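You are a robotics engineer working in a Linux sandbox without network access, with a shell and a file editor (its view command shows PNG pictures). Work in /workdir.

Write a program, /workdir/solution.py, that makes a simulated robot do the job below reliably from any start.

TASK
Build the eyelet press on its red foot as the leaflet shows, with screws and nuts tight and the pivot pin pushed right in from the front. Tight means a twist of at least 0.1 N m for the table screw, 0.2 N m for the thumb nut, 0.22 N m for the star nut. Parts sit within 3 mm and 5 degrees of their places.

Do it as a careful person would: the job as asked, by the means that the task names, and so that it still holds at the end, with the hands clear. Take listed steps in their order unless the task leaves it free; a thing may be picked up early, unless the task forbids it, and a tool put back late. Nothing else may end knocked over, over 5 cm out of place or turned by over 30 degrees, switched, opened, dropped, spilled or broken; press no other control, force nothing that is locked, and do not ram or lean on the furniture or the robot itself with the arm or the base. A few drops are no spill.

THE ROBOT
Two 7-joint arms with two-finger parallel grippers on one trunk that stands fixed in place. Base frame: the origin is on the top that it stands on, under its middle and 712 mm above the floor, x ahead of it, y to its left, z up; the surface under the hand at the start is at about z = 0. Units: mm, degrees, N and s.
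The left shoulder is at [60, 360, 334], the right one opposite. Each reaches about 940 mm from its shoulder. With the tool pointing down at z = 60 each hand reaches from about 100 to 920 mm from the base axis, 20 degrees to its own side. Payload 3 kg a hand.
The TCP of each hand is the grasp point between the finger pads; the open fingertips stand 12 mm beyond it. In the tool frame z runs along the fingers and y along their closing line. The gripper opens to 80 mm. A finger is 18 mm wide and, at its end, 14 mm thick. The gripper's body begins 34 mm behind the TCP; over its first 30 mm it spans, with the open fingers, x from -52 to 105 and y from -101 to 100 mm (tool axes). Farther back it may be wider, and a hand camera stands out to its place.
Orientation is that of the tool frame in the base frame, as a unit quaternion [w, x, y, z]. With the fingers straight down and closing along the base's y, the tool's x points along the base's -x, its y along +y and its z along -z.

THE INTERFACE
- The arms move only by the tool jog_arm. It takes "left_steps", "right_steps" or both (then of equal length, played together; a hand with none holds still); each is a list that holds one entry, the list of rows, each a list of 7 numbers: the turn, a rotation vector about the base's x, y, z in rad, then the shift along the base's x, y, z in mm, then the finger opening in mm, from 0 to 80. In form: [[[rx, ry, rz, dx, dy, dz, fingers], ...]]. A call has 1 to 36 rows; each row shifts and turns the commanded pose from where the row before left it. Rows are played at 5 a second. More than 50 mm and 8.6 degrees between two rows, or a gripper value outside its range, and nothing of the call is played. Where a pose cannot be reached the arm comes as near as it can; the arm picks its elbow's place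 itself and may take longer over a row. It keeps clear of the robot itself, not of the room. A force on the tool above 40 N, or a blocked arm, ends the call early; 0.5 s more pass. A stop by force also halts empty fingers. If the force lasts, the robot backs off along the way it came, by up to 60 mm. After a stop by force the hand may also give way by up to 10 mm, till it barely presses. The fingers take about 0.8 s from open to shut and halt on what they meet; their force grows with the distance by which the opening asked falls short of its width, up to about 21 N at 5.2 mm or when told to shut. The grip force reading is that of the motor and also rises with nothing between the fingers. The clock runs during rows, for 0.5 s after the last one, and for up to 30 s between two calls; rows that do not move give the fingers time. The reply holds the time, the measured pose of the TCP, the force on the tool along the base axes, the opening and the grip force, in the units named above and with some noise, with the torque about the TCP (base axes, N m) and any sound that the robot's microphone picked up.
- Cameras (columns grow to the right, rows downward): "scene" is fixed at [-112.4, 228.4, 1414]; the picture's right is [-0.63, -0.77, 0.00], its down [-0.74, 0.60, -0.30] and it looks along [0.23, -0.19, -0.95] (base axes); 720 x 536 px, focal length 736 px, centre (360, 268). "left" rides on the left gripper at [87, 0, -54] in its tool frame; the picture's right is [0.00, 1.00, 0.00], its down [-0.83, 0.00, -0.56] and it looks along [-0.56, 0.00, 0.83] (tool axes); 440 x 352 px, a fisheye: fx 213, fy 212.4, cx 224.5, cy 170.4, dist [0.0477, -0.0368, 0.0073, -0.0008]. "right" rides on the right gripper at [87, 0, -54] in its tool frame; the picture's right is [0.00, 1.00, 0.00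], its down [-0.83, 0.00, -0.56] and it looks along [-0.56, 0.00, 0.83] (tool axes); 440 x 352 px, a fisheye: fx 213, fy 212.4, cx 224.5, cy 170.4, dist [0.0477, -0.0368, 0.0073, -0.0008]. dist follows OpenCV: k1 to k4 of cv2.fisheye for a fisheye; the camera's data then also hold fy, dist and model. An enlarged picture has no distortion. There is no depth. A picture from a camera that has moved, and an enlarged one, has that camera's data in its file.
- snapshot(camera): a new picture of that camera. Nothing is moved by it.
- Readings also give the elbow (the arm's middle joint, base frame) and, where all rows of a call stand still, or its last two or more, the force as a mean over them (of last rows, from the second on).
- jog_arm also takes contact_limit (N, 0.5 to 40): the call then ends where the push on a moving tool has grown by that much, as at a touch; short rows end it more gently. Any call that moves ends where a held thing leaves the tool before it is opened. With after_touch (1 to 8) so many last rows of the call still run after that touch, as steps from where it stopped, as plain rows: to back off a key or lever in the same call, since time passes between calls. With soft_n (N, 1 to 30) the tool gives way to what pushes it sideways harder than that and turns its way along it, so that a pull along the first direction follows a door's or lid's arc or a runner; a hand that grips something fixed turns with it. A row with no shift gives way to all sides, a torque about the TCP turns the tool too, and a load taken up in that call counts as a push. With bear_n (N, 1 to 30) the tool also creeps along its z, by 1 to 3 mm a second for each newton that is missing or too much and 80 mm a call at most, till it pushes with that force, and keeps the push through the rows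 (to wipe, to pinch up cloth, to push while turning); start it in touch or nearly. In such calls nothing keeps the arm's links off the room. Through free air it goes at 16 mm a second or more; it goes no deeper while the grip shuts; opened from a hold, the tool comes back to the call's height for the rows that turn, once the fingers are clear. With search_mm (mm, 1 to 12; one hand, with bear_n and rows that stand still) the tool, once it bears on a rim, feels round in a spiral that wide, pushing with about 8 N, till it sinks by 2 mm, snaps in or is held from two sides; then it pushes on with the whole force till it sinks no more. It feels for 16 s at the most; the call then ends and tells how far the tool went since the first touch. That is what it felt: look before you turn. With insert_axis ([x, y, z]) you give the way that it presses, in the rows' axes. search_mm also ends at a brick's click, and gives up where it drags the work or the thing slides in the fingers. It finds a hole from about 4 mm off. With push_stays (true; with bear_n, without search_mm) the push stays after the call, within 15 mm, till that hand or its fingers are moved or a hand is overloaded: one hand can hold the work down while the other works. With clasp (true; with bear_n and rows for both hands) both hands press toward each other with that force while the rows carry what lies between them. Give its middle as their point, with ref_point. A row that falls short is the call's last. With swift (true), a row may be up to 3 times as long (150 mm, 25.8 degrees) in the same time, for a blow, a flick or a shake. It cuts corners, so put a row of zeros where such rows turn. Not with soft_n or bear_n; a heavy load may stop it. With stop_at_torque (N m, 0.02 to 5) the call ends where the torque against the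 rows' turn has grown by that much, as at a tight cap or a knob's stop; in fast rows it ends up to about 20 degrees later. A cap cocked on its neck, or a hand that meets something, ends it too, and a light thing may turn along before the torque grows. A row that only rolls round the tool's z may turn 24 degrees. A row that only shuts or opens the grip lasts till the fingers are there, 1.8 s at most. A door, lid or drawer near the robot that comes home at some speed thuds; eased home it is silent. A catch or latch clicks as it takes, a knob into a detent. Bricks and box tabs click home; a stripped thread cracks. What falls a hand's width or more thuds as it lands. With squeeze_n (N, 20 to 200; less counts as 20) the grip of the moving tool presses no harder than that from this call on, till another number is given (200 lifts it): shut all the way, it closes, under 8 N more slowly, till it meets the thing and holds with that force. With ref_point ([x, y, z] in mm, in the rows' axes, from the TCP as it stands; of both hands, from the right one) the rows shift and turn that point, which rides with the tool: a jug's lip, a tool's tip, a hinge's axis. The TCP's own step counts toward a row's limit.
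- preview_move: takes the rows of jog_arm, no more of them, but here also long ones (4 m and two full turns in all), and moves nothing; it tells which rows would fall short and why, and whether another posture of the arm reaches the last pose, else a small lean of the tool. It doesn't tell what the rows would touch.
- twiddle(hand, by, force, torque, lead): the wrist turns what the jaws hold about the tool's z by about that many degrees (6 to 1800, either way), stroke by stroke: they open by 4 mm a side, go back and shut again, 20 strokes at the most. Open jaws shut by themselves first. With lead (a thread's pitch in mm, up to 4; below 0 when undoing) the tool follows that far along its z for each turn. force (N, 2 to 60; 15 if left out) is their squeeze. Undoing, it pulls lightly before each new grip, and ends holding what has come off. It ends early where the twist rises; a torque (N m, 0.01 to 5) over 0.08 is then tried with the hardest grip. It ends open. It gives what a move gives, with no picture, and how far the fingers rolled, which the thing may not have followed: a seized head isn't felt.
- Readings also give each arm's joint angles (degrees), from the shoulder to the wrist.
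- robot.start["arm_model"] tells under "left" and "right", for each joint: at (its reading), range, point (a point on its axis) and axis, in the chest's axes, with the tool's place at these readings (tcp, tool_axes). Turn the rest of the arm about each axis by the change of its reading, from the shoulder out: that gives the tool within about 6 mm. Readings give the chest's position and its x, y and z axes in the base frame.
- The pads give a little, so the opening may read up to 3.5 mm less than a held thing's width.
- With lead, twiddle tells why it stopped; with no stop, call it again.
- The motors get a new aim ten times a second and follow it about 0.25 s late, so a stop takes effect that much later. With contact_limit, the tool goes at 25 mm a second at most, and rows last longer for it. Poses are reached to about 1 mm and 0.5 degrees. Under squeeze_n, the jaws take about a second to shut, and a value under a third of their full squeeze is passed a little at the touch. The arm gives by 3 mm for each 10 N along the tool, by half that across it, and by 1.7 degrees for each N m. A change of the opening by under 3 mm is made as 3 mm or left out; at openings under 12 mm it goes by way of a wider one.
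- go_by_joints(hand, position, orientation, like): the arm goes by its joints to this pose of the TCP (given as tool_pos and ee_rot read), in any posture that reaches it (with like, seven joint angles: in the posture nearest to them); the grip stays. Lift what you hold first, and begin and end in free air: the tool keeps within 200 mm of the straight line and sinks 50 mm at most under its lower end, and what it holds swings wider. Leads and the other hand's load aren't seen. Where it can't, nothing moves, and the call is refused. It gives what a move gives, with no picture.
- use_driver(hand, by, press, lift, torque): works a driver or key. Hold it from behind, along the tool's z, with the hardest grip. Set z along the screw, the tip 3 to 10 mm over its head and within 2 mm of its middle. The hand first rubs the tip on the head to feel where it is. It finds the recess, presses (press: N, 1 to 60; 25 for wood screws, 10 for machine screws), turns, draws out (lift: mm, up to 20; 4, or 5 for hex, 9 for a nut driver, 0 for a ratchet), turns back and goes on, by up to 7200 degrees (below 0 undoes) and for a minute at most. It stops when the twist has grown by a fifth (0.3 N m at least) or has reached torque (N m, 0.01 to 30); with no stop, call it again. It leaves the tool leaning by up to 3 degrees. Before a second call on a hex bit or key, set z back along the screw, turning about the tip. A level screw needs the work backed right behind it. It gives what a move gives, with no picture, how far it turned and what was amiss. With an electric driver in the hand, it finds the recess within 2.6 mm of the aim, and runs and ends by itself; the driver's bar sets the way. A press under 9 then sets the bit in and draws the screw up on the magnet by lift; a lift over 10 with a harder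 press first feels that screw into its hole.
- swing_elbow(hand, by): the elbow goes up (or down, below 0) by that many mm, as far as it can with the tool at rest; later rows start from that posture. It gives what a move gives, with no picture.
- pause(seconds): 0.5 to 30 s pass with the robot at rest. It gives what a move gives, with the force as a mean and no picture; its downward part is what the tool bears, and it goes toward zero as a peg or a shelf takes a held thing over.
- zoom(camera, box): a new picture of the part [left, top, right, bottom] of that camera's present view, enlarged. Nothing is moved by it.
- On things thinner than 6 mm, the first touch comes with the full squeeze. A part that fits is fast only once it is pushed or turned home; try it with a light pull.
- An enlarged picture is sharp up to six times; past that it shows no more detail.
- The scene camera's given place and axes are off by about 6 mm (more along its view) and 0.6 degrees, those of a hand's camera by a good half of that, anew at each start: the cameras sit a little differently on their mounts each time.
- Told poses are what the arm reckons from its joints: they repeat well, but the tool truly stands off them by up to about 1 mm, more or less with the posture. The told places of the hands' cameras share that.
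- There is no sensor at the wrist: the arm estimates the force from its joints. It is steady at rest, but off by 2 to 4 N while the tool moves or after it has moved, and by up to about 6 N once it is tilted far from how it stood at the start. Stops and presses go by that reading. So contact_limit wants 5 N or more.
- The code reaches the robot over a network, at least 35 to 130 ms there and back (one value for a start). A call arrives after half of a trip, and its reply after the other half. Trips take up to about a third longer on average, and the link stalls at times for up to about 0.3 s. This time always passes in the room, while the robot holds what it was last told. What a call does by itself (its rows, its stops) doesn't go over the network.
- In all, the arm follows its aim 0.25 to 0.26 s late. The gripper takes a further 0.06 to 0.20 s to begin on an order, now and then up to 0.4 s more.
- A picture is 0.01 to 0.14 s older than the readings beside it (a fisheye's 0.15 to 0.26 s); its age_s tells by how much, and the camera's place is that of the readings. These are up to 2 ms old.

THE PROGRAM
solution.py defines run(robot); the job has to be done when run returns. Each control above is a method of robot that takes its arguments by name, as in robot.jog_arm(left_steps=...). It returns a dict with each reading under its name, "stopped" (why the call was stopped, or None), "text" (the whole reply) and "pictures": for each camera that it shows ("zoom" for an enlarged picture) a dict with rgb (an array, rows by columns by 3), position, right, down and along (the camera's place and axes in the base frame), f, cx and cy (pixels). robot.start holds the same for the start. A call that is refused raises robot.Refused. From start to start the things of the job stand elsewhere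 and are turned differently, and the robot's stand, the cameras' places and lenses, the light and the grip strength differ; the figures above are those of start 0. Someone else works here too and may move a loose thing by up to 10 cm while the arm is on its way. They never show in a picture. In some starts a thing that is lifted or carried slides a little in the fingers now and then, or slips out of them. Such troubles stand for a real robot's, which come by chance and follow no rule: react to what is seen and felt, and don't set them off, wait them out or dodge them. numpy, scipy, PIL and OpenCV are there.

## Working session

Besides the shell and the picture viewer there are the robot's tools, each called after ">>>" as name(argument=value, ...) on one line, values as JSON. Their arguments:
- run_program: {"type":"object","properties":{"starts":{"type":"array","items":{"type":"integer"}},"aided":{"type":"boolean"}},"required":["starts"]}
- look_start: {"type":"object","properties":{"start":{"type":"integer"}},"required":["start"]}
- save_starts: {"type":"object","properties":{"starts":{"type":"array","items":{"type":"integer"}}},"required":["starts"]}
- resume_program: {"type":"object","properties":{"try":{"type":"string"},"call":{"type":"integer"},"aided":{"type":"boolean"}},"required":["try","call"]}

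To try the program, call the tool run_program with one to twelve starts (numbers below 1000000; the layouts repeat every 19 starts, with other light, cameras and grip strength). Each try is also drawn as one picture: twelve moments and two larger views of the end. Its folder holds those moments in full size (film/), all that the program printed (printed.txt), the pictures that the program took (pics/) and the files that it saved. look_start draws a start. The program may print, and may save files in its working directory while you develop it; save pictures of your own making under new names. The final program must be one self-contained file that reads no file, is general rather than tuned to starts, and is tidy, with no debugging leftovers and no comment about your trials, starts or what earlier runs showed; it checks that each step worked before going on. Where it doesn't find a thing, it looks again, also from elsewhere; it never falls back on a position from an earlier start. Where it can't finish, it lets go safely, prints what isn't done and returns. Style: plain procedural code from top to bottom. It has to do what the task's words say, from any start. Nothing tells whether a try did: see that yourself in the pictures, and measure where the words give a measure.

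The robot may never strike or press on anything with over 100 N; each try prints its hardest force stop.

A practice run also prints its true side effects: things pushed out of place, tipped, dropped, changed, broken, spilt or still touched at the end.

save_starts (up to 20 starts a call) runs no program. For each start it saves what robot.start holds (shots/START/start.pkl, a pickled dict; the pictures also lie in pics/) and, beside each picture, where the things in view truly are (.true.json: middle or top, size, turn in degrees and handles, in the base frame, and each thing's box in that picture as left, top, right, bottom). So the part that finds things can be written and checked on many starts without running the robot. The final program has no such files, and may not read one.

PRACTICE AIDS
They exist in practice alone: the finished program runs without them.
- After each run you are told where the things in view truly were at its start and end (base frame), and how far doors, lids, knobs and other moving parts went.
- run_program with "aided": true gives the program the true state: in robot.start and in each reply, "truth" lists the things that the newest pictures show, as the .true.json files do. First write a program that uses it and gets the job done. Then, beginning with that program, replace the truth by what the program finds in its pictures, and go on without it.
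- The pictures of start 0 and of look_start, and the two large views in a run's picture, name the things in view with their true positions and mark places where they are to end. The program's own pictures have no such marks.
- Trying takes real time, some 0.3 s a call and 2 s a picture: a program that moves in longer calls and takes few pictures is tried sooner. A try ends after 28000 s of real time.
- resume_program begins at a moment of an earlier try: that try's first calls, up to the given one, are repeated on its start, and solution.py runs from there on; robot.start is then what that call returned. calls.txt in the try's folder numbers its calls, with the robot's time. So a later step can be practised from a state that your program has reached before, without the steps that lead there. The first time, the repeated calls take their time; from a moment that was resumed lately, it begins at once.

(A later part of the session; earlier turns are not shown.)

```bash
cd /workdir; cat dev/kin.py dev/geo.py dev/mod.py dev/fit.py dev/parts.py
```

```text
SHOULDER = {'left': np.array([60., 360., 334.]), 'right': np.array([60., -360., 334.])}
MIRROR = {'left': np.array([-1., 1, -1, 1, -1, 1, -1]), 'right': np.ones(7)}
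JOINT_RANGE = np.array([[-164., 164], [-99, 99], [-164, 164], [6, 174], [-164, 164], [-33, 179], [-209, 119]])
UPPER, FORE, CRANK, WRIST, HAND = 316., 384., 82.5, 88., 207.


def dot(a, b):
    return (a * b).sum(-1)


def unit(v):
    return v / (np.linalg.norm(v, axis=-1, keepdims=True) + 1e-12)


def spin(v, axis, angle):
    """Turns vectors that stand square to the axis about it (rad)."""
    return v * np.cos(angle)[..., None] + np.cross(axis, v) * np.sin(angle)[..., None]


def angle_about(axis, a, b):
    return np.arctan2(dot(axis, np.cross(a, b)), dot(a, b))


def forward(hand, joints):
    """Tool poses (n, 4, 4) and the arm's skeleton for rows of joint angles."""
    q = np.radians(np.atleast_2d(joints) * MIRROR[hand]).T
    up = np.tile([0., 0, 1], (q.shape[1], 1))
    axis2 = spin(np.tile([0., 1, 0], (q.shape[1], 1)), up, q[0])
    upper = spin(up, axis2, q[1])
    axis4 = spin(axis2, upper, q[2])
    fore = spin(upper, axis4, q[3])
    axis6 = spin(axis4, fore, q[4])
    z = spin(fore, axis6, q[5])
    back = np.cross(axis6, z)
    x = spin(back, z, q[6])
    top = SHOULDER[hand] + UPPER * upper
    elbow = top + CRANK * np.cross(axis4, upper)
    root = elbow - CRANK * np.cross(axis4, fore)
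    wrist = root + FORE * fore
    knuckle = wrist - WRIST * back
    poses = np.tile(np.eye(4), (len(z), 1, 1))
    poses[:, :3] = np.stack([x, np.cross(z, x), z, knuckle + HAND * z], -1)
    return poses, dict(top=top, elbow=elbow, root=root, wrist=wrist, knuckle=knuckle,
                       axis2=axis2, axis4=axis4, axis6=axis6, upper=upper, fore=fore)


def inverse(hand, pose, last=np.arange(-207., 119, 4)):
    """All elbow-up postures that reach the pose, one or two for each angle of the last joint."""
    z = np.tile(pose[:3, 2], (len(last), 1))
    back = spin(np.tile(pose[:3, 0], (len(last), 1)), z, -np.radians(last) * MIRROR[hand][6])
    axis6 = np.cross(z, back)
    reach = pose[:3, 3] - HAND * z + WRIST * back - SHOULDER[hand]
    d = np.linalg.norm(reach, axis=1)
    n = reach / d[:, None]
    a, b = np.hypot(UPPER, CRANK), np.hypot(FORE, CRANK)
    found = []
    with np.errstate(invalid='ignore', divide='ignore'):
        alpha = np.arccos((a * a + d * d - b * b) / (2 * a * d)) + np.arctan2(CRANK, UPPER)
        beta = np.arccos((b * b + d * d - a * a) / (2 * b * d)) + np.arctan2(CRANK, FORE)
        across = axis6 - n * dot(n, axis6)[:, None]
        swivel = np.arccos(dot(n, axis6) / np.tan(beta) / np.linalg.norm(across, axis=1))
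        for side in (1, -1):
            out = spin(unit(across), n, side * swivel)
            upper = n * np.cos(alpha)[:, None] + out * np.sin(alpha)[:, None]
            fore = n * np.cos(beta)[:, None] - out * np.sin(beta)[:, None]
            axis4 = np.cross(out, n)
            for flip in (1, -1):
                q1 = np.arctan2(flip * upper[:, 1], flip * upper[:, 0])
                axis2 = np.stack([-np.sin(q1), np.cos(q1), 0 * q1], -1)
                q6 = (angle_about(axis6, fore, z) + 1.) % (2 * np.pi) - 1.
                q = np.stack([q1, flip * np.arccos(upper[:, 2]), angle_about(upper, axis2, axis4), alpha + beta,
                              angle_about(fore, axis4, axis6), q6, q1], -1)
                q = np.degrees(q) * MIRROR[hand]
                q[:, 6] = last
                found.append(q[(joint_room(q) > 0) & (out[:, 2] > 0)])
    return np.concatenate(found)


def joint_room(q):
    return np.minimum(q - JOINT_RANGE[:, 0], JOINT_RANGE[:, 1] - q).min(-1)
def frame(at=(0, 0, 0), yaw=0., tilt=0., roll=0.):
    """A pose: turned about z by yaw, then about its own y by tilt and its own x by roll."""
    pose = np.eye(4)
    pose[:3, :3] = Rotation.from_euler('ZYX', [yaw, tilt, roll], degrees=True).as_matrix()
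    pose[:3, 3] = at
    return pose


def nudge(step):
    """The pose that shifts by step[:3] (mm) and turns by the rotation vector step[3:] (degrees)."""
    pose = np.eye(4)
    pose[:3, :3] = cv2.Rodrigues(np.radians(np.array(step[3:], float)))[0]
    pose[:3, 3] = step[:3]
    return pose


def inv(pose):
    return np.linalg.inv(pose)


def carry(pose, points):
    return np.asarray(points, float) @ pose[:3, :3].T + pose[:3, 3]


def yaw_of(pose):
    return np.degrees(np.arctan2(pose[1, 0], pose[0, 0]))
def disc(width, x=0., y=0., sides=36, start=0.):
    a = np.radians(start) + np.arange(sides) * 2 * np.pi / sides
    return np.c_[x + width / 2 * np.cos(a), y + width / 2 * np.sin(a)]


def oblong(length, width, x=0., y=0., corner=0., steps=5):
    outline = []
    for k, (sx, sy) in enumerate([(1, 1), (-1, 1), (-1, -1), (1, -1)]):
        for a in (k + np.linspace(0, 1, steps if corner else 1)) * np.pi / 2:
            outline.append([x + sx * (length / 2 - corner) + corner * np.cos(a),
                            y + sy * (width / 2 - corner) + corner * np.sin(a)])
    return np.array(outline)


def prism(outline, low, high, use='tbs', at=np.eye(4), weight=1.):
    """A piece of a model. Its edges in use: t(op), b(ottom), s(ides); h marks a hole's rim."""
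    return dict(outline=np.asarray(outline, float), low=low, high=high, use=use, at=at, weight=weight)


def hole(outline, height, at=np.eye(4), weight=2.):
    return prism(outline, height, height, 'th', at, weight)


def build(*pieces):
    """Samples the pieces' edges, and gives each solid piece the planes that bound it."""
    rows, planes = [], []
    for piece in pieces:
        ring, low, high, use, at = (piece[k] for k in ('outline', 'low', 'high', 'use', 'at'))
        side = np.roll(ring, -1, 0) - ring
        length = np.linalg.norm(side, axis=1)
        along = np.c_[side / length[:, None], np.zeros(len(ring))]
        out, up = np.cross(along, [0, 0, 1.]), np.array([0, 0, 1.])
        gap = np.clip(length.sum() / 70, .8, 5)
        edges = []
        for i, corner in enumerate(ring):
            for mark, z, face in (('t', high, up), ('b', low, -up)):
                count = max(1, int(length[i] / gap))
                for s in (np.arange(count) + .5) / count if mark in use else ():
                    edges.append([*(corner + s * side[i]), z, *along[i], *face, *(face if 'h' in use else out[i]),
                                  0, length[i] / count])
            count = int(np.clip((high - low) / gap, 1, 20))
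            for s in (np.arange(count) + .5) / count if 's' in use else ():
                edges.append([*corner, low + s * (high - low), *up, *out[i - 1], *out[i],
                              out[i - 1] @ out[i] > .8, (high - low) / count])
        if edges:
            edges = np.array(edges)
            rows.append(np.c_[carry(at, edges[:, :3]), (edges[:, 3:12].reshape(-1, 3) @ at[:3, :3].T).reshape(-1, 9),
                              edges[:, 12], edges[:, 13] * piece['weight']])
        if 'h' not in use:
            normals = np.r_[disc(2, sides=16) @ np.eye(2, 3), [up, -up]]
            corners = np.r_[np.c_[ring, np.full(len(ring), low)], np.c_[ring, np.full(len(ring), high)]]
            reach = (corners @ normals.T).max(0)
            reach -= np.r_[np.full(16, .3 + (.002 * length.sum() if len(ring) > 30 else 0)), .2, .2]
            planes.append(np.c_[normals, -reach] @ inv(at))
    rows = np.concatenate(rows)
    return dict(points=rows[:, :3], along=rows[:, 3:6], face1=rows[:, 6:9], face2=rows[:, 9:12],
                smooth=rows[:, 12] > 0, weight=rows[:, 13], planes=np.array(planes).reshape(-1, 18, 4), pieces=pieces)
def project(view, points):
    """Pixels of points that are given in the camera's frame."""
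    return points[..., :2] / np.maximum(points[..., 2:], 1.) * view['f'] + view['centre']


def hidden(points, eye, planes):
    """Which points have a solid between them and the eye."""
    if not len(planes) or not len(points):
        return np.zeros(len(points), bool)
    start = planes[..., :3] @ points.T + planes[..., 3:]
    slope = (planes[..., :3] @ eye + planes[..., 3])[..., None] - start
    cut = -start / np.where(np.abs(slope) < 1e-9, 1e-9, slope)
    enter = np.where(slope <= -1e-9, cut, 0).max(1)
    leave = np.where(slope > -1e-9, cut, 1).min(1)
    return (leave > enter).any(0)


def in_sight(model, view, to_camera, blockers=None):
    """Indices of the model's edge samples that the picture shows; blockers are planes in the camera's frame."""
    eye = inv(to_camera)[:3, 3]
    ray = unit(eye - model['points'])
    one, two = dot(ray, model['face1']), dot(ray, model['face2'])
    seen = np.where(model['smooth'], one * two < 0, np.maximum(one, two) > .05)
    points = carry(to_camera, model['points'])
    pixels = project(view, points)
    seen &= (points[:, 2] > 20) & (pixels > 4).all(1) & (pixels < view['size'] - 4).all(1)
    seen &= np.abs(dot(ray, model['along'])) < .985
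    index = np.flatnonzero(seen)
    index = index[~hidden(model['points'][index], eye, model['planes'])]
    if blockers is not None:
        index = index[~hidden(points[index], np.zeros(3), blockers)]
    return index


def edge_profiles(model, view, to_camera, index, reach):
    """Pixels and normals of the samples, and the edge strength along each normal, a pixel a step."""
    pixels = project(view, carry(to_camera, model['points'][index]))
    ahead = project(view, carry(to_camera, model['points'][index] + .1 * model['along'][index]))
    along = unit(ahead - pixels)
    normal = along[:, ::-1] * [1, -1]
    line = pixels[:, None] - .5 + np.arange(-reach - 2, reach + 3)[:, None] * normal[:, None]
    colours = sum(cv2.remap(view['tone'], (line + s * along[:, None]).astype(np.float32), None, cv2.INTER_LINEAR,
                            borderMode=cv2.BORDER_REPLICATE) for s in (-2, 0, 2)) / 3
    return pixels, normal, np.linalg.norm(colours[:, 2:] - colours[:, :-2], axis=2) / view['grain']


def nearest_edges(strength, reach):
    """For each profile, the offset and the sureness of its likeliest edge."""
    left, mid, right = strength[:, :-2], strength[:, 1:-1], strength[:, 2:]
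    offsets = np.arange(-reach, reach + 1)
    sure = np.where((mid >= left) & (mid > right), mid * mid / (mid * mid + 30), 0)
    merit = sure * np.minimum(mid, 60) ** .3 / (1 + (1.5 * offsets / reach) ** 2)
    pick = np.arange(len(mid)), merit.argmax(1)
    shift = .5 * (left[pick] - right[pick]) / np.minimum(left[pick] - 2 * mid[pick] + right[pick], -1e-6)
    return offsets[pick[1]] + np.clip(shift, -.5, .5), sure[pick]


def fit(model, views, placed, spread, reaches):
    """The unknowns that lay the model's edges on the pictures' edges.

    placed(x) gives the model's pose in each view's camera frame; spread is how far each unknown may be from 0.
    """
    spread = np.array(spread, float)
    x = np.zeros(len(spread))
    for reach in reaches:
        matches = []
        for view, to_camera in zip(views, placed(x)):
            index = in_sight(model, view, to_camera, view.get('blockers'))
            if len(index) < 8:
                matches.append((np.zeros((0, 3)), np.zeros((0, 2)), np.zeros(0), np.zeros(0)))
                continue
            pixels, normal, strength = edge_profiles(model, view, to_camera, index, reach)
            offset, sure = nearest_edges(strength, reach)
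            weight = model['weight'][index]
            matches.append((model['points'][index], normal, dot(normal, pixels) + offset, sure * weight / weight.mean()))

        def misses(values):
            return np.concatenate([dot(m[1], project(view, carry(to_camera, m[0]))) - m[2]
                                   for m, view, to_camera in zip(matches, views, placed(values))])
        weight = np.concatenate([m[3] for m in matches])
        miss = misses(x)
        slopes = np.array([(misses(x + 1e-3 * e) - miss) * 1e3 for e in np.eye(len(x))]).T
        step = np.zeros(len(x))
        for scale in np.maximum(reach * np.array([.6, .4, .3, .2, .2]), .7):
            w = weight / (1 + ((miss + slopes @ step) / scale) ** 2) ** 2 / (9 + scale ** 2)
            step = -np.linalg.solve(slopes.T @ (slopes * w[:, None]) + np.diag(spread ** -2),
                                    slopes.T @ (w * miss) + x / spread ** 2)
        x = x + step
    return x
SIDEWAYS, OTHER_SIDE, LENGTHWAYS = frame(roll=90), frame(roll=-90), frame(tilt=90)
CHEEK = [[34.3, 22], [66.3, 22], [66.3, 71], [59.3, 78], [41.3, 78], [34.3, 71]]
STAR = disc(2, sides=48) * (17.25 + 1.93 * np.cos(np.arange(48) * np.pi / 4))[:, None]
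MODELS = dict(
    foot=build(prism(oblong(194, 84, 50, 0, 12), 0, 20), hole(disc(10.3), 20),
               *[hole(disc(5.8, x), 20) for x in (-28, 28)],
               *[prism(disc(11.1, x, side * y, 6), 20, 24.3, 'ts') for x, y in ((-33, 35), (137, 31)) for side in (1, -1)],
               prism(disc(6.1, 63), 20, 40.4, 's'), prism(oblong(20, 20, 117), 20, 98.5, 'bs', weight=2),
               prism(oblong(16.5, 16.5, 117), 98.5, 101.7, 't'), prism(disc(8, 117), 101.7, 121.2, 's')),
    tray=build(prism(oblong(199, 148), 0, 8, 'tb'), prism(oblong(90.7, 32, -50, 52, 4), 8, 17.5, 't'),
               prism(oblong(32, 32, 22.2, 52, 4), 8, 19.8, 't'), hole(disc(10.4, 22.2, 52), 19.8),
               prism(oblong(32, 32, 72.1, 52, 4), 8, 37.5, 't'), prism(oblong(11.7, 23.8, -24), 8, 13, 't'),
               *[prism(oblong(7.3, 6, x, y), 8, 20.5, 't') for x in (61.5, 78) for y in (-36.5, -50.3)]),
    table=build(prism(oblong(80, 54, corner=4.2), 0, 8), hole(disc(10.9), 8), *[hole(disc(6.65, x), 8) for x in (-28, 28)]),
    screw=build(prism(disc(5.9), 0, 17.7, 's'), prism(disc(11), 17.7, 20.5, 'tbs'), prism(disc(9), 20.5, 22, 't')),
    anvil=build(prism(disc(9.8), 2, 20.5, 's'), prism(disc(20), 20.5, 30), prism(disc(5), 30, 34, 't', weight=.3)),
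    guide=build(prism(oblong(36, 48, corner=2), 0, 10), prism(oblong(5, 48, -15.5), 10, 18, 'ts'), hole(disc(6.6, 4), 10)),
    thumb=build(prism(disc(15), 0, 6.8, 'bs'), prism(disc(25.8), 6.8, 16), hole(disc(6.3), 16)),
    tube=build(prism(oblong(32, 32, corner=3.4), 0, 60), hole(oblong(20.9, 20.9), 60)),
    arm=build(prism(oblong(156, 34, 59, 0, 7.8), 0, 21.6), hole(oblong(20.6, 20.6, 117), 21.6), hole(disc(13), 22),
              prism(disc(30.9, sides=12), 21.6, 24.6, 't'), prism(CHEEK, 6.7, 12.7, at=SIDEWAYS),
              prism(CHEEK, -12.7, -6.7, at=SIDEWAYS), prism(oblong(3, 13.4, 35.8), 22, 56.9, 't'),
              hole(disc(8.8, 50.3, 65), 12.7, SIDEWAYS), hole(disc(8.8, 50.3, -65), 12.7, OTHER_SIDE)),
    spring=build(prism(disc(22.6), 0, 26)),
    collar=build(prism(disc(32), 0, 8), hole(disc(9), 8)),
    ram=build(prism(disc(11.8), 2, 79.5, 's'), prism(disc(22), 79.5, 88)),
    star=build(prism(disc(18), 0, 5, 'bs'), prism(STAR, 5, 16), hole(disc(8.5), 16)),
    lever=build(prism([[-8, -12], [8, -12], [12, -8], [12, 8], [8, 12], [-8, 12], [-12, 8], [-12, -8]], -5.9, 5.9, at=SIDEWAYS),
                hole(disc(9), 5.9, SIDEWAYS), hole(disc(9), 5.9, OTHER_SIDE), prism(oblong(64, 11.8, -44), -7, 7, 'tb'),
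                prism(disc(17.6), -130, -76, 'bs', at=LENGTHWAYS)),
    pin=build(prism(disc(8), -30, 0, 's', at=SIDEWAYS), prism(disc(19), 0, 12, at=SIDEWAYS)),
)
```

>>> run_program(starts=[31,32,33,34,35,36,37], aided=true)

```text
start 31: the program ran to its end; ended at 12 s after 24 calls; force stops 0; side effects: none; picture: runs/016_start31/film.png
truly, at the start (base frame, mm): press table middle [274.0, 81.0, 4.0], turned -4.0 degrees; eyelet anvil middle [302.0, -508.0, 17.0], turned 62.0 degrees; edge guide middle [281.0, 237.0, 9.0], turned -80.0 degrees; spacer tube middle [81.0, 209.0, 30.0], turned -149.0 degrees; press arm middle [379.0, 93.0, 39.0], turned 102.0 degrees; clamp collar middle [163.0, 113.0, 4.0], turned 30.0 degrees; return spring middle [260.0, 355.0, 13.0], turned 70.0 degrees; press ram middle [396.0, -417.0, 52.0], turned -90.0 degrees; press lever middle [449.0, -454.0, 11.0], turned -89.0 degrees; pivot pin middle [300.0, -415.0, 20.0], turned -90.0 degrees; table screw middle [396.0, -272.0, 19.0], turned -90.0 degrees; table screw middle [396.0, -315.0, 19.0], turned -90.0 degrees; thumb nut middle [201.0, -249.0, 8.0], turned 68.0 degrees; star nut middle [176.0, -354.0, 8.0], turned -103.0 degrees; desk fan vanes middle [414.0, 343.0, 265.0], turned to 0.0 degrees (shut 0.0, open 180.0); desk fan plug middle [685.0, 130.0, 160.0], turned -90.0 degrees
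truly, at the end (base frame, mm): press table middle [274.0, 81.0, 4.0], turned -4.0 degrees; eyelet anvil middle [302.0, -508.0, 17.0], turned 62.0 degrees; edge guide middle [281.0, 237.0, 9.0], turned -80.0 degrees; spacer tube middle [81.0, 209.0, 30.0], turned -149.0 degrees; press arm middle [379.0, 93.0, 39.0], turned 102.0 degrees; clamp collar middle [163.0, 113.0, 4.0], turned 30.0 degrees; return spring middle [260.0, 355.0, 13.0], turned 70.0 degrees; press ram middle [396.0, -417.0, 52.0], turned -90.0 degrees; press lever middle [449.0, -454.0, 11.0], turned -89.0 degrees; pivot pin middle [300.0, -415.0, 20.0], turned -90.0 degrees; table screw middle [396.0, -272.0, 19.0], turned -90.0 degrees; table screw middle [396.0, -315.0, 19.0], turned -90.0 degrees; thumb nut middle [201.0, -249.0, 8.0], turned 68.0 degrees; star nut middle [176.0, -354.0, 8.0], turned -103.0 degrees
truly, parts that move: desk fan vanes turns from 0 (shut) to 180 (open) degrees: 0 at the start, 0 to 0 on the way, 0 at the end
gj left [145.41 678.76 540.  ] [145.  678.6 540.1] like [-70.76 -38.83  -2.68 123.87  -1.69  94.93 -43.  ] got [-67.7, -38.9, -4.8, 123.8, -2.6, 95.1, -41.8] sim 3.0 real 1.6 None []
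gj right [ 145.41 -678.76  540.  ] [ 144.7 -678.7  540.1] like [-70.76 -38.83  -2.68 123.87  -1.69  94.93 -43.  ] got [-68.0, -39.0, -4.5, 123.9, -2.8, 95.0, -41.9] sim 2.9 real 1.8 None []

start 32: the program ran to its end; ended at 12 s after 24 calls; force stops 0; side effects: none; picture: runs/016_start32/film.png
truly, at the start (base frame, mm): press table middle [275.0, 195.0, 4.0], turned 86.0 degrees; eyelet anvil middle [299.0, -301.0, 25.0], turned 172.0 degrees; edge guide middle [152.0, 68.0, 9.0], turned -148.0 degrees; spacer tube middle [269.0, 320.0, 30.0], turned 166.0 degrees; press arm middle [315.0, 82.0, 39.0], turned -21.0 degrees; clamp collar middle [455.0, 107.0, 4.0], turned -63.0 degrees; return spring middle [200.0, 274.0, 13.0], turned -36.0 degrees; press ram middle [419.0, -392.0, 52.0], turned -81.0 degrees; press lever middle [116.0, -66.0, 11.0], turned -95.0 degrees; pivot pin middle [324.0, -404.0, 20.0], turned -81.0 degrees; table screw middle [397.0, -248.0, 19.0], turned -81.0 degrees; table screw middle [403.0, -291.0, 19.0], turned -81.0 degrees; thumb nut middle [190.0, -249.0, 8.0], turned 88.0 degrees; star nut middle [214.0, -381.0, 8.0], turned -115.0 degrees; desk fan vanes middle [414.0, 343.0, 265.0], turned to 0.0 degrees (shut 0.0, open 180.0); desk fan plug middle [685.0, 130.0, 160.0], turned -90.0 degrees
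truly, at the end (base frame, mm): press table middle [275.0, 195.0, 4.0], turned 86.0 degrees; eyelet anvil middle [299.0, -301.0, 25.0], turned 172.0 degrees; edge guide middle [152.0, 68.0, 9.0], turned -148.0 degrees; spacer tube middle [269.0, 320.0, 30.0], turned 166.0 degrees; press arm middle [315.0, 82.0, 39.0], turned -21.0 degrees; clamp collar middle [455.0, 107.0, 4.0], turned -63.0 degrees; press ram middle [419.0, -392.0, 52.0], turned -81.0 degrees; press lever middle [116.0, -66.0, 11.0], turned -95.0 degrees; pivot pin middle [324.0, -404.0, 20.0], turned -81.0 degrees; table screw middle [397.0, -248.0, 19.0], turned -81.0 degrees; table screw middle [403.0, -291.0, 19.0], turned -81.0 degrees; thumb nut middle [190.0, -249.0, 8.0], turned 88.0 degrees; star nut middle [214.0, -381.0, 8.0], turned -115.0 degrees
truly, parts that move: desk fan vanes turns from 0 (shut) to 180 (open) degrees: 0 at the start, 0 to 0 on the way, 0 at the end
gj left [145.41 678.76 540.  ] [144.6 678.8 539.7] like [-70.76 -38.83  -2.68 123.87  -1.69  94.93 -43.  ] got [-68.0, -39.1, -4.5, 124.1, -2.9, 94.8, -42.0] sim 3.0 real 1.7 None []
gj right [ 145.41 -678.76  540.  ] [ 145.3 -678.7  540.1] like [-70.76 -38.83  -2.68 123.87  -1.69  94.93 -43.  ] got [-68.0, -38.8, -4.4, 123.7, -2.8, 95.2, -41.5] sim 3.7 real 2.3 None []

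start 33: the program ran to its end; ended at 14 s after 24 calls; force stops 0; side effects: none; picture: runs/016_start33/film.png
truly, at the start (base frame, mm): press table middle [297.0, 180.0, 4.0], turned 108.0 degrees; eyelet anvil middle [276.0, -48.0, 17.0], turned -63.0 degrees; edge guide middle [112.0, 223.0, 9.0], turned -30.0 degrees; spacer tube middle [223.0, 169.0, 30.0], turned -73.0 degrees; press arm middle [407.0, 181.0, 39.0], turned 103.0 degrees; clamp collar middle [187.0, 334.0, 4.0], turned -51.0 degrees; return spring middle [257.0, 261.0, 13.0], turned -47.0 degrees; press ram middle [405.0, -305.0, 52.0], turned -95.0 degrees; press lever middle [489.0, -393.0, 11.0], turned 164.0 degrees; pivot pin middle [310.0, -295.0, 20.0], turned -95.0 degrees; table screw middle [417.0, -160.0, 19.0], turned -95.0 degrees; table screw middle [413.0, -203.0, 19.0], turned -95.0 degrees; thumb nut middle [155.0, -152.0, 8.0], turned -104.0 degrees; star nut middle [122.0, -215.0, 8.0], turned 18.0 degrees; desk fan vanes middle [414.0, 444.0, 265.0], turned to 0.0 degrees (shut 0.0, open 180.0); desk fan plug middle [685.0, 230.0, 160.0], turned -90.0 degrees
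truly, at the end (base frame, mm): press table middle [297.0, 180.0, 4.0], turned 108.0 degrees; eyelet anvil middle [276.0, -48.0, 17.0], turned -63.0 degrees; edge guide middle [112.0, 223.0, 9.0], turned -30.0 degrees; spacer tube middle [223.0, 169.0, 30.0], turned -73.0 degrees; press arm middle [407.0, 181.0, 39.0], turned 103.0 degrees; clamp collar middle [187.0, 334.0, 4.0], turned -51.0 degrees; return spring middle [257.0, 261.0, 13.0], turned -47.0 degrees; press ram middle [405.0, -305.0, 52.0], turned -95.0 degrees; press lever middle [489.0, -393.0, 11.0], turned 164.0 degrees; pivot pin middle [310.0, -295.0, 20.0], turned -95.0 degrees; thumb nut middle [155.0, -152.0, 8.0], turned -104.0 degrees; star nut middle [122.0, -215.0, 8.0], turned 18.0 degrees
truly, parts that move: desk fan vanes turns from 0 (shut) to 180 (open) degrees: 0 at the start, 0 to 0 on the way, 0 at the end
gj left [145.41 678.76 540.  ] [144.6 678.8 539.4] like [-70.76 -38.83  -2.68 123.87  -1.69  94.93 -43.  ] got [-67.8, -39.0, -4.6, 124.0, -2.9, 94.9, -42.0] sim 2.7 real 1.5 None [('head pan, tilt', [-1.8, 65.3])]
gj right [ 145.41 -678.76  540.  ] [ 144.5 -678.8  540.1] like [-70.76 -38.83  -2.68 123.87  -1.69  94.93 -43.  ] got [-67.9, -39.0, -4.7, 123.9, -2.8, 94.9, -41.9] sim 3.2 real 2.0 None [('head pan, tilt', [-1.8, 65.3])]

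start 34: the program ran to its end; ended at 11 s after 21 calls; force stops 0; side effects: none; picture: runs/016_start34/film.png
truly, at the start (base frame, mm): press table middle [303.0, 131.0, 4.0], turned -94.0 degrees; eyelet anvil middle [501.0, -484.0, 17.0], turned 69.0 degrees; edge guide middle [169.0, 65.0, 9.0], turned -93.0 degrees; spacer tube middle [197.0, 176.0, 30.0], turned 172.0 degrees; press arm middle [422.0, 104.0, 39.0], turned -85.0 degrees; clamp collar middle [121.0, 234.0, 4.0], turned -21.0 degrees; return spring middle [228.0, 265.0, 13.0], turned 46.0 degrees; press ram middle [412.0, -396.0, 52.0], turned -87.0 degrees; press lever middle [285.0, -468.0, 11.0], turned 10.0 degrees; pivot pin middle [316.0, -399.0, 20.0], turned -87.0 degrees; table screw middle [404.0, -251.0, 19.0], turned -87.0 degrees; table screw middle [406.0, -294.0, 19.0], turned -87.0 degrees; thumb nut middle [222.0, -224.0, 8.0], turned -100.0 degrees; star nut middle [211.0, -287.0, 8.0], turned -83.0 degrees; desk fan vanes middle [414.0, 344.0, 265.0], turned to 0.0 degrees (shut 0.0, open 180.0); desk fan plug middle [685.0, 130.0, 160.0], turned -90.0 degrees
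truly, at the end (base frame, mm): press table middle [303.0, 131.0, 4.0], turned -94.0 degrees; eyelet anvil middle [501.0, -484.0, 17.0], turned 69.0 degrees; edge guide middle [169.0, 65.0, 9.0], turned -93.0 degrees; spacer tube middle [197.0, 176.0, 30.0], turned 172.0 degrees; press arm middle [422.0, 104.0, 39.0], turned -85.0 degrees; clamp collar middle [121.0, 234.0, 4.0], turned -21.0 degrees; return spring middle [228.0, 265.0, 13.0], turned 46.0 degrees; press ram middle [412.0, -396.0, 52.0], turned -87.0 degrees; press lever middle [285.0, -468.0, 11.0], turned 10.0 degrees; pivot pin middle [316.0, -399.0, 20.0], turned -87.0 degrees; table screw middle [404.0, -251.0, 19.0], turned -87.0 degrees; table screw middle [406.0, -294.0, 19.0], turned -87.0 degrees; thumb nut middle [222.0, -224.0, 8.0], turned -100.0 degrees; star nut middle [211.0, -287.0, 8.0], turned -83.0 degrees
truly, parts that move: desk fan vanes turns from 0 (shut) to 180 (open) degrees: 0 at the start, 0 to 0 on the way, 0 at the end
gj left [145.41 678.76 540.  ] [144.8 678.6 539.9] like [-70.76 -38.83  -2.68 123.87  -1.69  94.93 -43.  ] got [-67.8, -39.0, -4.7, 123.9, -2.8, 95.0, -41.7] sim 2.8 real 1.5 None []
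gj right [ 145.41 -678.76  540.  ] [ 145.2 -678.7  539.9] like [-70.76 -38.83  -2.68 123.87  -1.69  94.93 -43.  ] got [-68.1, -38.9, -4.4, 123.9, -2.7, 95.0, -41.6] sim 2.7 real 1.6 None []

start 35: the program ran to its end; ended at 12 s after 22 calls; force stops 0; side effects: none; picture: runs/016_start35/film.png
truly, at the start (base frame, mm): press table middle [323.0, 282.0, 4.0], turned 124.0 degrees; eyelet anvil middle [428.0, 77.0, 17.0], turned 112.0 degrees; edge guide middle [224.0, 393.0, 9.0], turned -141.0 degrees; spacer tube middle [239.0, 264.0, 30.0], turned 70.0 degrees; press arm middle [464.0, 346.0, 39.0], turned 13.0 degrees; clamp collar middle [83.0, 468.0, 4.0], turned -74.0 degrees; return spring middle [211.0, 324.0, 13.0], turned -15.0 degrees; press ram middle [413.0, -220.0, 52.0], turned -87.0 degrees; press lever middle [307.0, -88.0, 16.0], turned 121.0 degrees; pivot pin middle [317.0, -224.0, 20.0], turned -87.0 degrees; table screw middle [404.0, -76.0, 19.0], turned -87.0 degrees; table screw middle [406.0, -119.0, 19.0], turned -87.0 degrees; thumb nut middle [265.0, 12.0, 8.0], turned -84.0 degrees; star nut middle [159.0, -151.0, 8.0], turned -98.0 degrees; desk fan vanes middle [414.0, 544.0, 265.0], turned to 0.0 degrees (shut 0.0, open 180.0); leaflet middle [573.0, 9.0, 133.0], turned -85.0 degrees
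truly, at the end (base frame, mm): press table middle [323.0, 282.0, 4.0], turned 124.0 degrees; eyelet anvil middle [428.0, 77.0, 17.0], turned 112.0 degrees; edge guide middle [224.0, 393.0, 9.0], turned -141.0 degrees; spacer tube middle [239.0, 264.0, 30.0], turned 70.0 degrees; press arm middle [464.0, 346.0, 39.0], turned 13.0 degrees; clamp collar middle [83.0, 468.0, 4.0], turned -74.0 degrees; return spring middle [211.0, 324.0, 13.0], turned -15.0 degrees; press ram middle [413.0, -220.0, 52.0], turned -87.0 degrees; press lever middle [307.0, -88.0, 16.0], turned 121.0 degrees; pivot pin middle [317.0, -224.0, 20.0], turned -87.0 degrees; table screw middle [404.0, -76.0, 19.0], turned -87.0 degrees; table screw middle [406.0, -119.0, 19.0], turned -87.0 degrees; thumb nut middle [265.0, 12.0, 8.0], turned -84.0 degrees; star nut middle [159.0, -151.0, 8.0], turned -98.0 degrees; desk fan vanes middle [414.0, 544.0, 265.0], turned to 0.0 degrees (shut 0.0, open 180.0)
truly, parts that move: desk fan vanes turns from 0 (shut) to 180 (open) degrees: 0 at the start, 0 to 0 on the way, 0 at the end
gj left [145.41 678.76 540.  ] [144.8 679.2 539.7] like [-70.76 -38.83  -2.68 123.87  -1.69  94.93 -43.  ] got [-67.9, -38.8, -4.7, 123.8, -2.7, 95.0, -41.9] sim 2.7 real 1.5 None []
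gj right [ 145.41 -678.76  540.  ] [ 144.8 -678.3  539.8] like [-70.76 -38.83  -2.68 123.87  -1.69  94.93 -43.  ] got [-67.9, -39.1, -4.5, 124.0, -2.8, 95.0, -41.5] sim 3.6 real 2.1 None []

start 36: the program ran to its end; ended at 12 s after 22 calls; force stops 1, the hardest at 134 N; side effects: none; picture: runs/016_start36/film.png
truly, at the start (base frame, mm): press table middle [241.0, -116.0, 4.0], turned -55.0 degrees; eyelet anvil middle [498.0, -593.0, 17.0], turned -86.0 degrees; edge guide middle [504.0, -76.0, 9.0], turned -111.0 degrees; spacer tube middle [268.0, 25.0, 30.0], turned 171.0 degrees; press arm middle [399.0, -79.0, 39.0], turned -90.0 degrees; clamp collar middle [81.0, -5.0, 4.0], turned -20.0 degrees; return spring middle [147.0, -3.0, 13.0], turned -71.0 degrees; press ram middle [413.0, -630.0, 52.0], turned -88.0 degrees; pivot pin middle [317.0, -631.0, 20.0], turned -88.0 degrees; table screw middle [409.0, -485.0, 19.0], turned -88.0 degrees; table screw middle [410.0, -528.0, 19.0], turned -88.0 degrees; thumb nut middle [316.0, -424.0, 8.0], turned -76.0 degrees; star nut middle [160.0, -457.0, 8.0], turned -54.0 degrees; desk fan plug middle [685.0, -70.0, 160.0], turned -90.0 degrees; desk fan vanes middle [414.0, 144.0, 265.0], turned to 0.0 degrees (shut 0.0, open 180.0); leaflet middle [573.0, -338.0, 133.0], turned -89.0 degrees
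truly, at the end (base frame, mm): press table middle [241.0, -116.0, 4.0], turned -55.0 degrees; eyelet anvil middle [498.0, -593.0, 17.0], turned -86.0 degrees; edge guide middle [504.0, -76.0, 9.0], turned -111.0 degrees; spacer tube middle [268.0, 25.0, 30.0], turned 171.0 degrees; press arm middle [399.0, -79.0, 39.0], turned -90.0 degrees; clamp collar middle [81.0, -5.0, 4.0], turned -20.0 degrees; return spring middle [147.0, -3.0, 13.0], turned -71.0 degrees; press ram middle [413.0, -630.0, 52.0], turned -88.0 degrees; press lever middle [47.0, -617.0, 11.0], turned 46.0 degrees; pivot pin middle [317.0, -631.0, 20.0], turned -88.0 degrees; table screw middle [409.0, -485.0, 19.0], turned -88.0 degrees; table screw middle [410.0, -528.0, 19.0], turned -88.0 degrees; thumb nut middle [316.0, -424.0, 8.0], turned -76.0 degrees; star nut middle [160.0, -457.0, 8.0], turned -54.0 degrees
truly, parts that move: desk fan vanes turns from 0 (shut) to 180 (open) degrees: 0 at the start, 0 to 0 on the way, 0 at the end
gj left [145.41 678.76 540.  ] [434.5 508.  564.2] like [-70.76 -38.83  -2.68 123.87  -1.69  94.93 -43.  ] got [-27.1, -13.8, 12.2, 98.1, -14.4, 113.3, -13.1] sim 2.8 real 1.6 stopped (left hand): the force on the tool passed its limit at 134 N (the readings are from after the stop); the commanded pose is now the measured one [('stops so far', '1, the hardest at 134 N')]
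gj right [ 145.41 -678.76  540.  ] [ 145.1 -679.3  540.4] like [-70.76 -38.83  -2.68 123.87  -1.69  94.93 -43.  ] got [-68.0, -39.0, -4.5, 123.9, -2.8, 94.8, -41.6] sim 2.2 real 1.5 None [('stops so far', '1, the hardest at 134 N')]

start 37: the program ran to its end; ended at 12 s after 24 calls; force stops 0; side effects: none; picture: runs/016_start37/film.png
truly, at the start (base frame, mm): press table middle [123.0, 90.0, 4.0], turned -28.0 degrees; eyelet anvil middle [94.0, -173.0, 17.0], turned 41.0 degrees; edge guide middle [182.0, 252.0, 9.0], turned 27.0 degrees; spacer tube middle [252.0, 105.0, 30.0], turned -178.0 degrees; press arm middle [421.0, 109.0, 39.0], turned -89.0 degrees; clamp collar middle [322.0, 93.0, 4.0], turned -78.0 degrees; return spring middle [241.0, 317.0, 13.0], turned 133.0 degrees; press ram middle [422.0, -452.0, 52.0], turned -85.0 degrees; press lever middle [426.0, -146.0, 11.0], turned -111.0 degrees; pivot pin middle [327.0, -459.0, 20.0], turned -85.0 degrees; table screw middle [409.0, -308.0, 19.0], turned -85.0 degrees; thumb nut middle [244.0, -234.0, 8.0], turned 81.0 degrees; star nut middle [159.0, -238.0, 8.0], turned 105.0 degrees; desk fan plug middle [685.0, 130.0, 160.0], turned -90.0 degrees; desk fan vanes middle [414.0, 344.0, 265.0], turned to 0.0 degrees (shut 0.0, open 180.0); desk fan middle [455.0, 351.0, 200.0], turned -80.0 degrees
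truly, at the end (base frame, mm): press table middle [123.0, 90.0, 4.0], turned -28.0 degrees; eyelet anvil middle [94.0, -173.0, 17.0], turned 41.0 degrees; edge guide middle [182.0, 252.0, 9.0], turned 27.0 degrees; spacer tube middle [252.0, 105.0, 30.0], turned -178.0 degrees; press arm middle [421.0, 109.0, 39.0], turned -89.0 degrees; clamp collar middle [322.0, 93.0, 4.0], turned -78.0 degrees; return spring middle [241.0, 317.0, 13.0], turned 133.0 degrees; press ram middle [422.0, -452.0, 52.0], turned -85.0 degrees; press lever middle [426.0, -146.0, 11.0], turned -111.0 degrees; pivot pin middle [327.0, -459.0, 20.0], turned -85.0 degrees; table screw middle [409.0, -308.0, 19.0], turned -85.0 degrees; thumb nut middle [244.0, -234.0, 8.0], turned 81.0 degrees; star nut middle [159.0, -238.0, 8.0], turned 105.0 degrees
truly, parts that move: desk fan vanes turns from 0 (shut) to 180 (open) degrees: 0 at the start, 0 to 0 on the way, 0 at the end
gj left [145.41 678.76 540.  ] [145.4 679.5 540. ] like [-70.76 -38.83  -2.68 123.87  -1.69  94.93 -43.  ] got [-67.9, -38.9, -4.4, 123.8, -3.0, 94.9, -41.7] sim 3.1 real 1.7 None []
gj right [ 145.41 -678.76  540.  ] [ 144.8 -678.8  539.8] like [-70.76 -38.83  -2.68 123.87  -1.69  94.93 -43.  ] got [-68.0, -39.0, -4.5, 123.9, -2.9, 95.0, -41.7] sim 2.8 real 1.8 None []
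```

```bash
cd /workdir; cat dev/xlib.py dev/y.py dev/e7.py dev/off.py tmp/h.py
```

```text
import numpy as np, pickle, time, cv2
from scipy.spatial.transform import Rotation as Rot
np.set_printoptions(precision=2,suppress=True,linewidth=150)
def quatR(q): return Rot.from_quat([q[1],q[2],q[3],q[0]]).as_matrix()
def rz(a): return Rot.from_euler('z',a,degrees=True).as_matrix()
def ry(a): return Rot.from_euler('y',a,degrees=True).as_matrix()
def rx(a): return Rot.from_euler('x',a,degrees=True).as_matrix()
def down(yaw,tilt=0,roll=0): return rz(yaw)@ry(tilt)@rx(roll)@np.diag([-1.,1,-1])
S={'cam0':{'left': {'position': [519.8, 185.2, 362.9], 'right': [0.001, 1.0, -0.0002], 'down': [0.8271, -0.0007, 0.5621], 'along': [0.5621, -0.0007, -0.8271], 'f': 213.0, 'cx': 224.5, 'cy': 170.4, 'fy': 212.4, 'dist': [0.0477, -0.0368, 0.0073, -0.0008], 'model': 'fisheye', 'age_s': 0.23}, 'right': {'position': [483.3, -372.5, 394.6], 'right': [-0.001, 1.0, -0.0006], 'down': [0.8272, 0.0012, 0.5619], 'along': [0.5619, 0.0001, -0.8272], 'f': 213.0, 'cx': 224.5, 'cy': 170.4, 'fy': 212.4, 'dist': [0.0477, -0.0368, 0.0073, -0.0008], 'model': 'fisheye', 'age_s': 0.221}, 'scene': {'position': [-112.4, 228.4, 1414.0], 'right': [-0.633, -0.7741, 0.0], 'down': [-0.7391, 0.6043, -0.2976], 'along': [0.2303, -0.1884, -0.9547], 'f': 736.3, 'cx': 360.0, 'cy': 268.0, 'age_s': 0.031}}}
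SHOTS=[]
def init(robot):
    S['robot']=robot; S.update({k:v for k,v in robot.start.items()}); S['w']={'left':80,'right':80}
def call(name,**kw):
    r=getattr(S['robot'],name)(**kw)
    S.update({k:v for k,v in r.items()}); return r
def pos(h): return np.array(S[h+'_tool_pos'])
def rot(h): return quatR(S[h+'_ee_rot'])
def jog(h,rows,**kw):
    return call('jog_arm',**{h+'_steps':[[[float(x) for x in r] for r in rows]]},**kw)
def go(h,p,R=None,w=None,step=40,settle=3,**kw):
    if w is not None: S['w'][h]=w
    w=S['w'][h]
    p0=pos(h);R0=rot(h)
    if R is None: R=R0
    rv=Rot.from_matrix(R@R0.T).as_rotvec();d=np.array(p)-p0
    n=int(max(1,np.ceil(np.linalg.norm(d)/step),np.ceil(np.degrees(np.linalg.norm(rv))/8)))
    rows=[[*(rv/n),*(d/n),w]]*n+[[0]*6+[w]]*settle
    for i in range(0,len(rows),36):
        r=jog(h,rows[i:i+36],**kw)
        if r['stopped']: break
    e=np.linalg.norm(pos(h)-p)
    if e>2 or r['stopped']: print('go',h,np.array(p),'->',pos(h),r['stopped'],[k for k in r if 'short' in k and print(r[k])])
    return r
def fish(cam,X):
    A=np.array([cam['right'],cam['down'],cam['along']]);q=(np.atleast_2d(X)-cam['position'])@A.T
    r=np.hypot(q[:,0],q[:,1])+1e-9;t=np.arctan2(r,q[:,2]);k=cam['dist']
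    td=t*(1+k[0]*t**2+k[1]*t**4+k[2]*t**6+k[3]*t**8)
    return np.c_[cam['f']*td*q[:,0]/r+cam['cx'],cam['fy']*td*q[:,1]/r+cam['cy']]
def shot(h,X,rad,tag=''):
    cam=dict(S['robot'].start['pictures'][h]) if 'cam0' not in S else dict(S['cam0'][h])
    if h=='scene':
        A=np.array([cam['right'],cam['down'],cam['along']]);q=A@(np.array(X)-cam['position'])
        c=q[:2]/q[2]*cam['f']+[cam['cx'],cam['cy']];s=rad*cam['f']/q[2]
    else:
        R=rot(h);cam['position']=pos(h)+R@[87,0,-54]
        cam['right']=R@[0,1,0];cam['down']=R@[-.829,0,-.559];cam['along']=R@[-.559,0,.829]
        c=fish(cam,X)[0];s=rad*cam['f']/np.linalg.norm(np.array(X)-cam['position'])
    W,H=(720,536) if h=='scene' else (440,352)
    if not(5<c[0]<W-5 and 5<c[1]<H-5): return
    if h!='scene' and c[1]>270: return
    box=[float(max(0,c[0]-s)),float(max(0,c[1]-s)),float(min(W,c[0]+s)),float(min(H,c[1]+s))]
    try: r=S['robot'].zoom(camera=h,box=box)
    except S['robot'].Refused as e: print('refused',box,e); return
    p=dict(r['pictures']['zoom']);p['tag']=tag;p['hand']=h
    if h!='scene': p['tp']=pos(h);p['tR']=rot(h);p['w']=S[h+'_width'];p['q']=S[h+'_joint angles']
    SHOTS.append(p);return p
def dump(n='shots.pkl'): pickle.dump(SHOTS,open(n,'wb'))
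def pose(p,R):
    T=np.eye(4);T[:3,:3]=R;T[:3,3]=p;return T
def gj(h,p,R,like=None):
    Q=inverse(h,pose(p,R))
    if not len(Q): print('no IK',h,p); return
    cur=np.array(S[h+'_joint angles'])
    if like is None:
        sk=forward(h,Q)[1]
        c=np.abs(sk['axis4'][:,2])*100+0.1*np.abs(Q-cur).max(1)+np.abs(Q[:,2])*.2
        like=Q[np.argmin(c)]
    x,y,z,w=Rot.from_matrix(R).as_quat();t=time.time();c0=S['clock']
    try: r=call('go_by_joints',hand=h,position=[float(v) for v in p],orientation=[w,x,y,z],like=[float(v) for v in like])
    except S['robot'].Refused as e: print('gj refused',h,p,e); return
    print('gj',h,np.array(p),pos(h),'like',like,'got',S[h+'_joint angles'],'sim %.1f real %.1f'%(S['clock']-c0,time.time()-t),r['stopped'],[ (k,r[k]) for k in r if not k.startswith(('left_','right_','chest','clock','text','pict','stopp','truth','right j','left j'))])
    return r
def park(h):
    s=1 if h=='left' else -1
    gj(h,SHOULDER[h]*[1,1,0]+rz(75*s)@[330,0,540],down(75*s-45*s))
Rotation=Rot
FLIP=np.diag([-1.,1,-1,1])
def tool(at,yaw=0,tilt=0,roll=0): return frame(at,yaw,tilt,roll)@FLIP
def now(h): return pose(pos(h),rot(h))
def brief(r,h):
    t=r['text']
    keep=[l for l in t.split('\n') if not l.startswith(('left_','right_','chest','clock'))]
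    print('   clock',r['clock'],'pos',pos(h),'F',S[h+'_ft_force'],'Tq',S[h+'_ft_torque'],'w',S[h+'_width'],S[h+'_grip_force'],'|',' / '.join(keep))
def line(h,T,step=30,fix=2,**kw):
    r=go(h,T[:3,3],T[:3,:3],step=step,**kw)
    for i in range(fix):
        if r['stopped'] or np.linalg.norm(pos(h)-T[:3,3])<.2: break
        r=go(h,T[:3,3],T[:3,:3],step=step,settle=2)
    if fix: print('   line err',pos(h)-T[:3,3],np.degrees(Rot.from_matrix(rot(h)@T[:3,:3].T).as_rotvec()))
    return r
def up(T,z): return frame([0,0,z])@T
def travel(h,T,high=230,w=None):
    if w is not None: S['w'][h]=w
    if pos(h)[2]<high-2: line(h,up(now(h),high-pos(h)[2]),fix=0,settle=0)
    A=up(T,high-T[2,3]); hops(h,A)
    line(h,A,fix=0,settle=0)
def grip(h,w,**kw):
    S['w'][h]=w; r=jog(h,[[0]*6+[w]]*3,**kw); brief(r,h); return r
def pick(h,T,w,**kw):
    travel(h,T,w=w); line(h,up(T,15),fix=0); line(h,T,step=8); grip(h,0,**kw); line(h,up(now(h),40),step=10,fix=0); shot(h,pos(h)-[0,0,15],45,'held')
def lower(h,dz,limit=6,step=2,**kw):
    n=int(np.ceil(abs(dz)/step)); r=jog(h,[[0,0,0,0,0,-dz/n,S['w'][h]]]*n,contact_limit=limit,**kw); brief(r,h); return r
def bear(h,n,rows=8,**kw):
    r=jog(h,[[0]*6+[S['w'][h]]]*rows,bear_n=n,**kw); brief(r,h); return r
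def peek(h,X,rad,tag,lift=45):
    line(h,up(now(h),lift),fix=0,w=70,settle=5); shot(h,X,rad,tag)
FOOT=frame([333.46,-35.27,0],-89.9); TRAY=frame([353.84,-336.4,0],-84.33)
def F(x,y,z): return carry(FOOT,[x,y,z])

def best(h,A):
    Q=inverse(h,A); cur=np.array(S[h+'_joint angles']); sk=forward(h,Q)[1]
    return Q[np.argmin(np.abs(sk['axis4'][:,2])*60+0.05*np.abs(Q-cur).max(1)+np.abs(Q[:,2])*.2+np.maximum(0,15-joint_room(Q))*4)]
def hops(h,A,like=None):
    like=best(h,A) if like is None else like; cur=np.array(S[h+'_joint angles'])
    n=int(np.ceil((np.abs(like-cur)/[50,50,60,60,90,90,200]).max()))
    for k in range(1,n+1):
        q=cur+(like-cur)*k/n; T=forward(h,q)[0][0]; gj(h,T[:3,3],T[:3,:3],q)
def roll(h,deg,n,**kw):
    z=rot(h)[:,2]; return jog(h,[[*(z*np.radians(deg/n)),0,0,0,S['w'][h]]]*n,**kw)
def run(robot):
    init(robot); S['cam0']=robot.start['pictures']; truth={}
    for a in ('left','right'): line(a,up(now(a),500-pos(a)[2]),fix=0,settle=0)
    park('left'); park('right'); call('pause',seconds=1)
    r=robot.snapshot(camera='scene'); full=r['pictures']['scene']; TR=[r.get('truth')]
    zoom=robot.zoom
    class Rb:
        Refused=robot.Refused; start=robot.start
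        def zoom(s,**k):
            r=zoom(**k); TR.append(r.get('truth')); return r
    S['robot']=Rb()
    for x in (90,320,550):
        for y in range(-620,540,230): shot('scene',[x,y,10],190,(x,y))
    pickle.dump(dict(full=full,tiles=SHOTS,truth=TR,q={h:S[h+'_joint angles'] for h in ('left','right')}),open('shots.pkl','wb'))
# offline helpers for measuring
import numpy as np,cv2,pickle,time,sys
from scipy.spatial.transform import Rotation
np.set_printoptions(precision=2,suppress=True,linewidth=170)
for f in ('geo','kin','mod','fit'): exec(open(f'/workdir/dev/{f}.py').read())
def as_view(p):
    cam=np.eye(4);cam[:3,:3]=Rotation.from_matrix(np.array([p['right'],p['down'],p['along']]).T).as_matrix();cam[:3,3]=p['position']
    tone=cv2.GaussianBlur(np.log(p['rgb'].astype(np.float32)+25),(0,0),.9)
    d=np.linalg.norm(tone[::3,2:]-tone[::3,:-2],axis=2)
    return dict(rgb=p['rgb'],tone=tone,grain=max(.003,float(np.quantile(d,.35))),told=cam,f=p['f'],centre=np.array([p['cx'],p['cy']]),size=np.array(p['rgb'].shape[1::-1]),hand=p.get('hand'),tag=p.get('tag'),w=p.get('w'),tp=p.get('tp'),tR=p.get('tR'))
def draw(model,v,T,im=None,col=(0,255,0),k=1):
    if im is None: im=cv2.resize((255*(v['rgb']/255.)**.7).astype(np.uint8)[:,:,::-1],None,fx=k,fy=k,interpolation=cv2.INTER_CUBIC)
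    idx=in_sight(model,v,T,v.get('blockers'))
    for u in project(v,carry(T,model['points'][idx])): cv2.circle(im,tuple(int(a) for a in (u*k-.5)*16),12,col,-1,cv2.LINE_AA,4)
    return im
def sheet(ims,out,cols=4,size=440):
    ims=[cv2.resize(i[:,(i.shape[1]-i.shape[0])//2:][:,:i.shape[0]],(size,size),interpolation=cv2.INTER_AREA) for i in ims]
    while len(ims)%cols: ims.append(ims[0]*0)
    cv2.imwrite(out,np.vstack([np.hstack(ims[i:i+cols]) for i in range(0,len(ims),cols)]))
CAL={'left':np.zeros(6),'right':np.zeros(6),'scene':np.zeros(6)}
def tocam(v,T,cal=None): return inv(v['told']@nudge((cal or CAL)[v['hand']]))@T
def pfit(make,p,free,views,place,reaches=(12,8,5,3,3,2),sig=3.,calfree=(),verbose=True):
    """make(p)->model ; place(p,v)->world pose."""
    p=dict(p);keys=list(free)+[(h,i) for h in calfree for i in range(6)]
    p0=dict(p)
    def get(k): return CAL[k[0]][k[1]] if isinstance(k,tuple) else p[k]
    def put(k,x):
        if isinstance(k,tuple): CAL[k[0]][k[1]]=x
        else: p[k]=x
    for reach in reaches:
        m=make(p);M=[]
        for v in views:
            T=tocam(v,place(p,v));idx=in_sight(m,v,T,v.get('blockers'))
            if len(idx)<8: M.append((idx[:0],np.zeros((0,2)),np.zeros(0),np.zeros(0)));continue
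            px,n,s=edge_profiles(m,v,T,idx,reach);o,su=nearest_edges(s,reach)
            M.append((idx,n,dot(n,px)+o,su))
        def res(mm): return np.concatenate([dot(a[1],project(v,carry(tocam(v,place(p,v)),mm['points'][a[0]])))-a[2] for a,v in zip(M,views)])
        r=res(m);J=[]
        for k in keys:
            x=get(k)
            for e in (1e-4,-1e-4):
                put(k,x+e);mm=make(p) if not isinstance(k,tuple) else m
                if len(mm['points'])==len(m['points']): break
            J.append((res(mm)-r)/e if len(mm['points'])==len(m['points']) else r*0);put(k,x)
        J=np.array(J).T;w0=np.concatenate([a[3] for a in M]);st=np.zeros(len(keys))
        S=np.array([(sig if not isinstance(k,tuple) else (4 if k[1]<3 else .5)) for k in keys]);x0=np.array([get(k)-(0 if isinstance(k,tuple) else p0[k]) for k in keys])
        for sc in np.maximum(reach*np.array([.6,.4,.3,.2,.2]),.7):
            w=w0/(1+((r+J@st)/sc)**2)**2/(9+sc**2);H=J.T@(J*w[:,None])+np.diag(S**-2.)
            st=-np.linalg.solve(H,J.T@(w*r)+x0/S**2)
        for k,s in zip(keys,st): put(k,get(k)+s)
    sd=np.sqrt(np.diag(np.linalg.inv(H)))
    if verbose:
        print(' '.join('%s=%.2f(%.2f)'%(k,p[k],s) for k,s in zip(free,sd)),'| med res %.2f'%np.median(np.abs(r+J@st)))
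        for h in calfree: print(h,CAL[h])
    return p
def flat(p,v): return frame([p['X'],p['Y'],p.get('Z',0)],p.get('yaw',0),p.get('tilt',0),p.get('roll',0))
def show(make,p,views,place=flat,k=1): 
    m=make(p);return [draw(m,v,tocam(v,place(p,v)),k=k) for v in views]
exec(open('dev/off.py').read())
V=[as_view(s) for r in ('005','006') for s in pickle.load(open(f'runs/{r}_start0/shots.pkl','rb'))]
for i,v in enumerate(V): v['i']=i
def perview(p,v): return nudge([p.get('x%d'%v['i'],0),p.get('y%d'%v['i'],0),p.get('z%d'%v['i'],0),0,0,0])@flat(p,v)
def do(name,make,p,free,ids=None,first=(20,12,8),skip=(),second=(10,8,5,3,3,2),pose='X Y yaw'):
    vs=[v for v in V if v['tag'] in name.split() and v['hand']!='scene' and v['i'] not in skip] if ids is None else [V[i] for i in ids]
    print(name,[(v['i'],v['hand'][0]) for v in vs])
    p=pfit(make,p,pose.split(),vs,flat,first,verbose=False,sig=2)
    p=pfit(make,p,list(dict.fromkeys(free.split()+pose.split())),vs,flat,second,verbose=False,sig=2)
    ex=[a+str(v['i']) for v in vs for a in 'xyz']
    p=dict(p,**{k:0 for k in ex})
    p=pfit(make,p,free.split()+ex,vs,perview,(5,3,3,2),verbose=False,sig=.6)
    print('  ',{k:round(float(p[k]),2) for k in free.split()+pose.split()},[round(float(p[k]),1) for k in ex])
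    return show(make,p,vs,perview)
```

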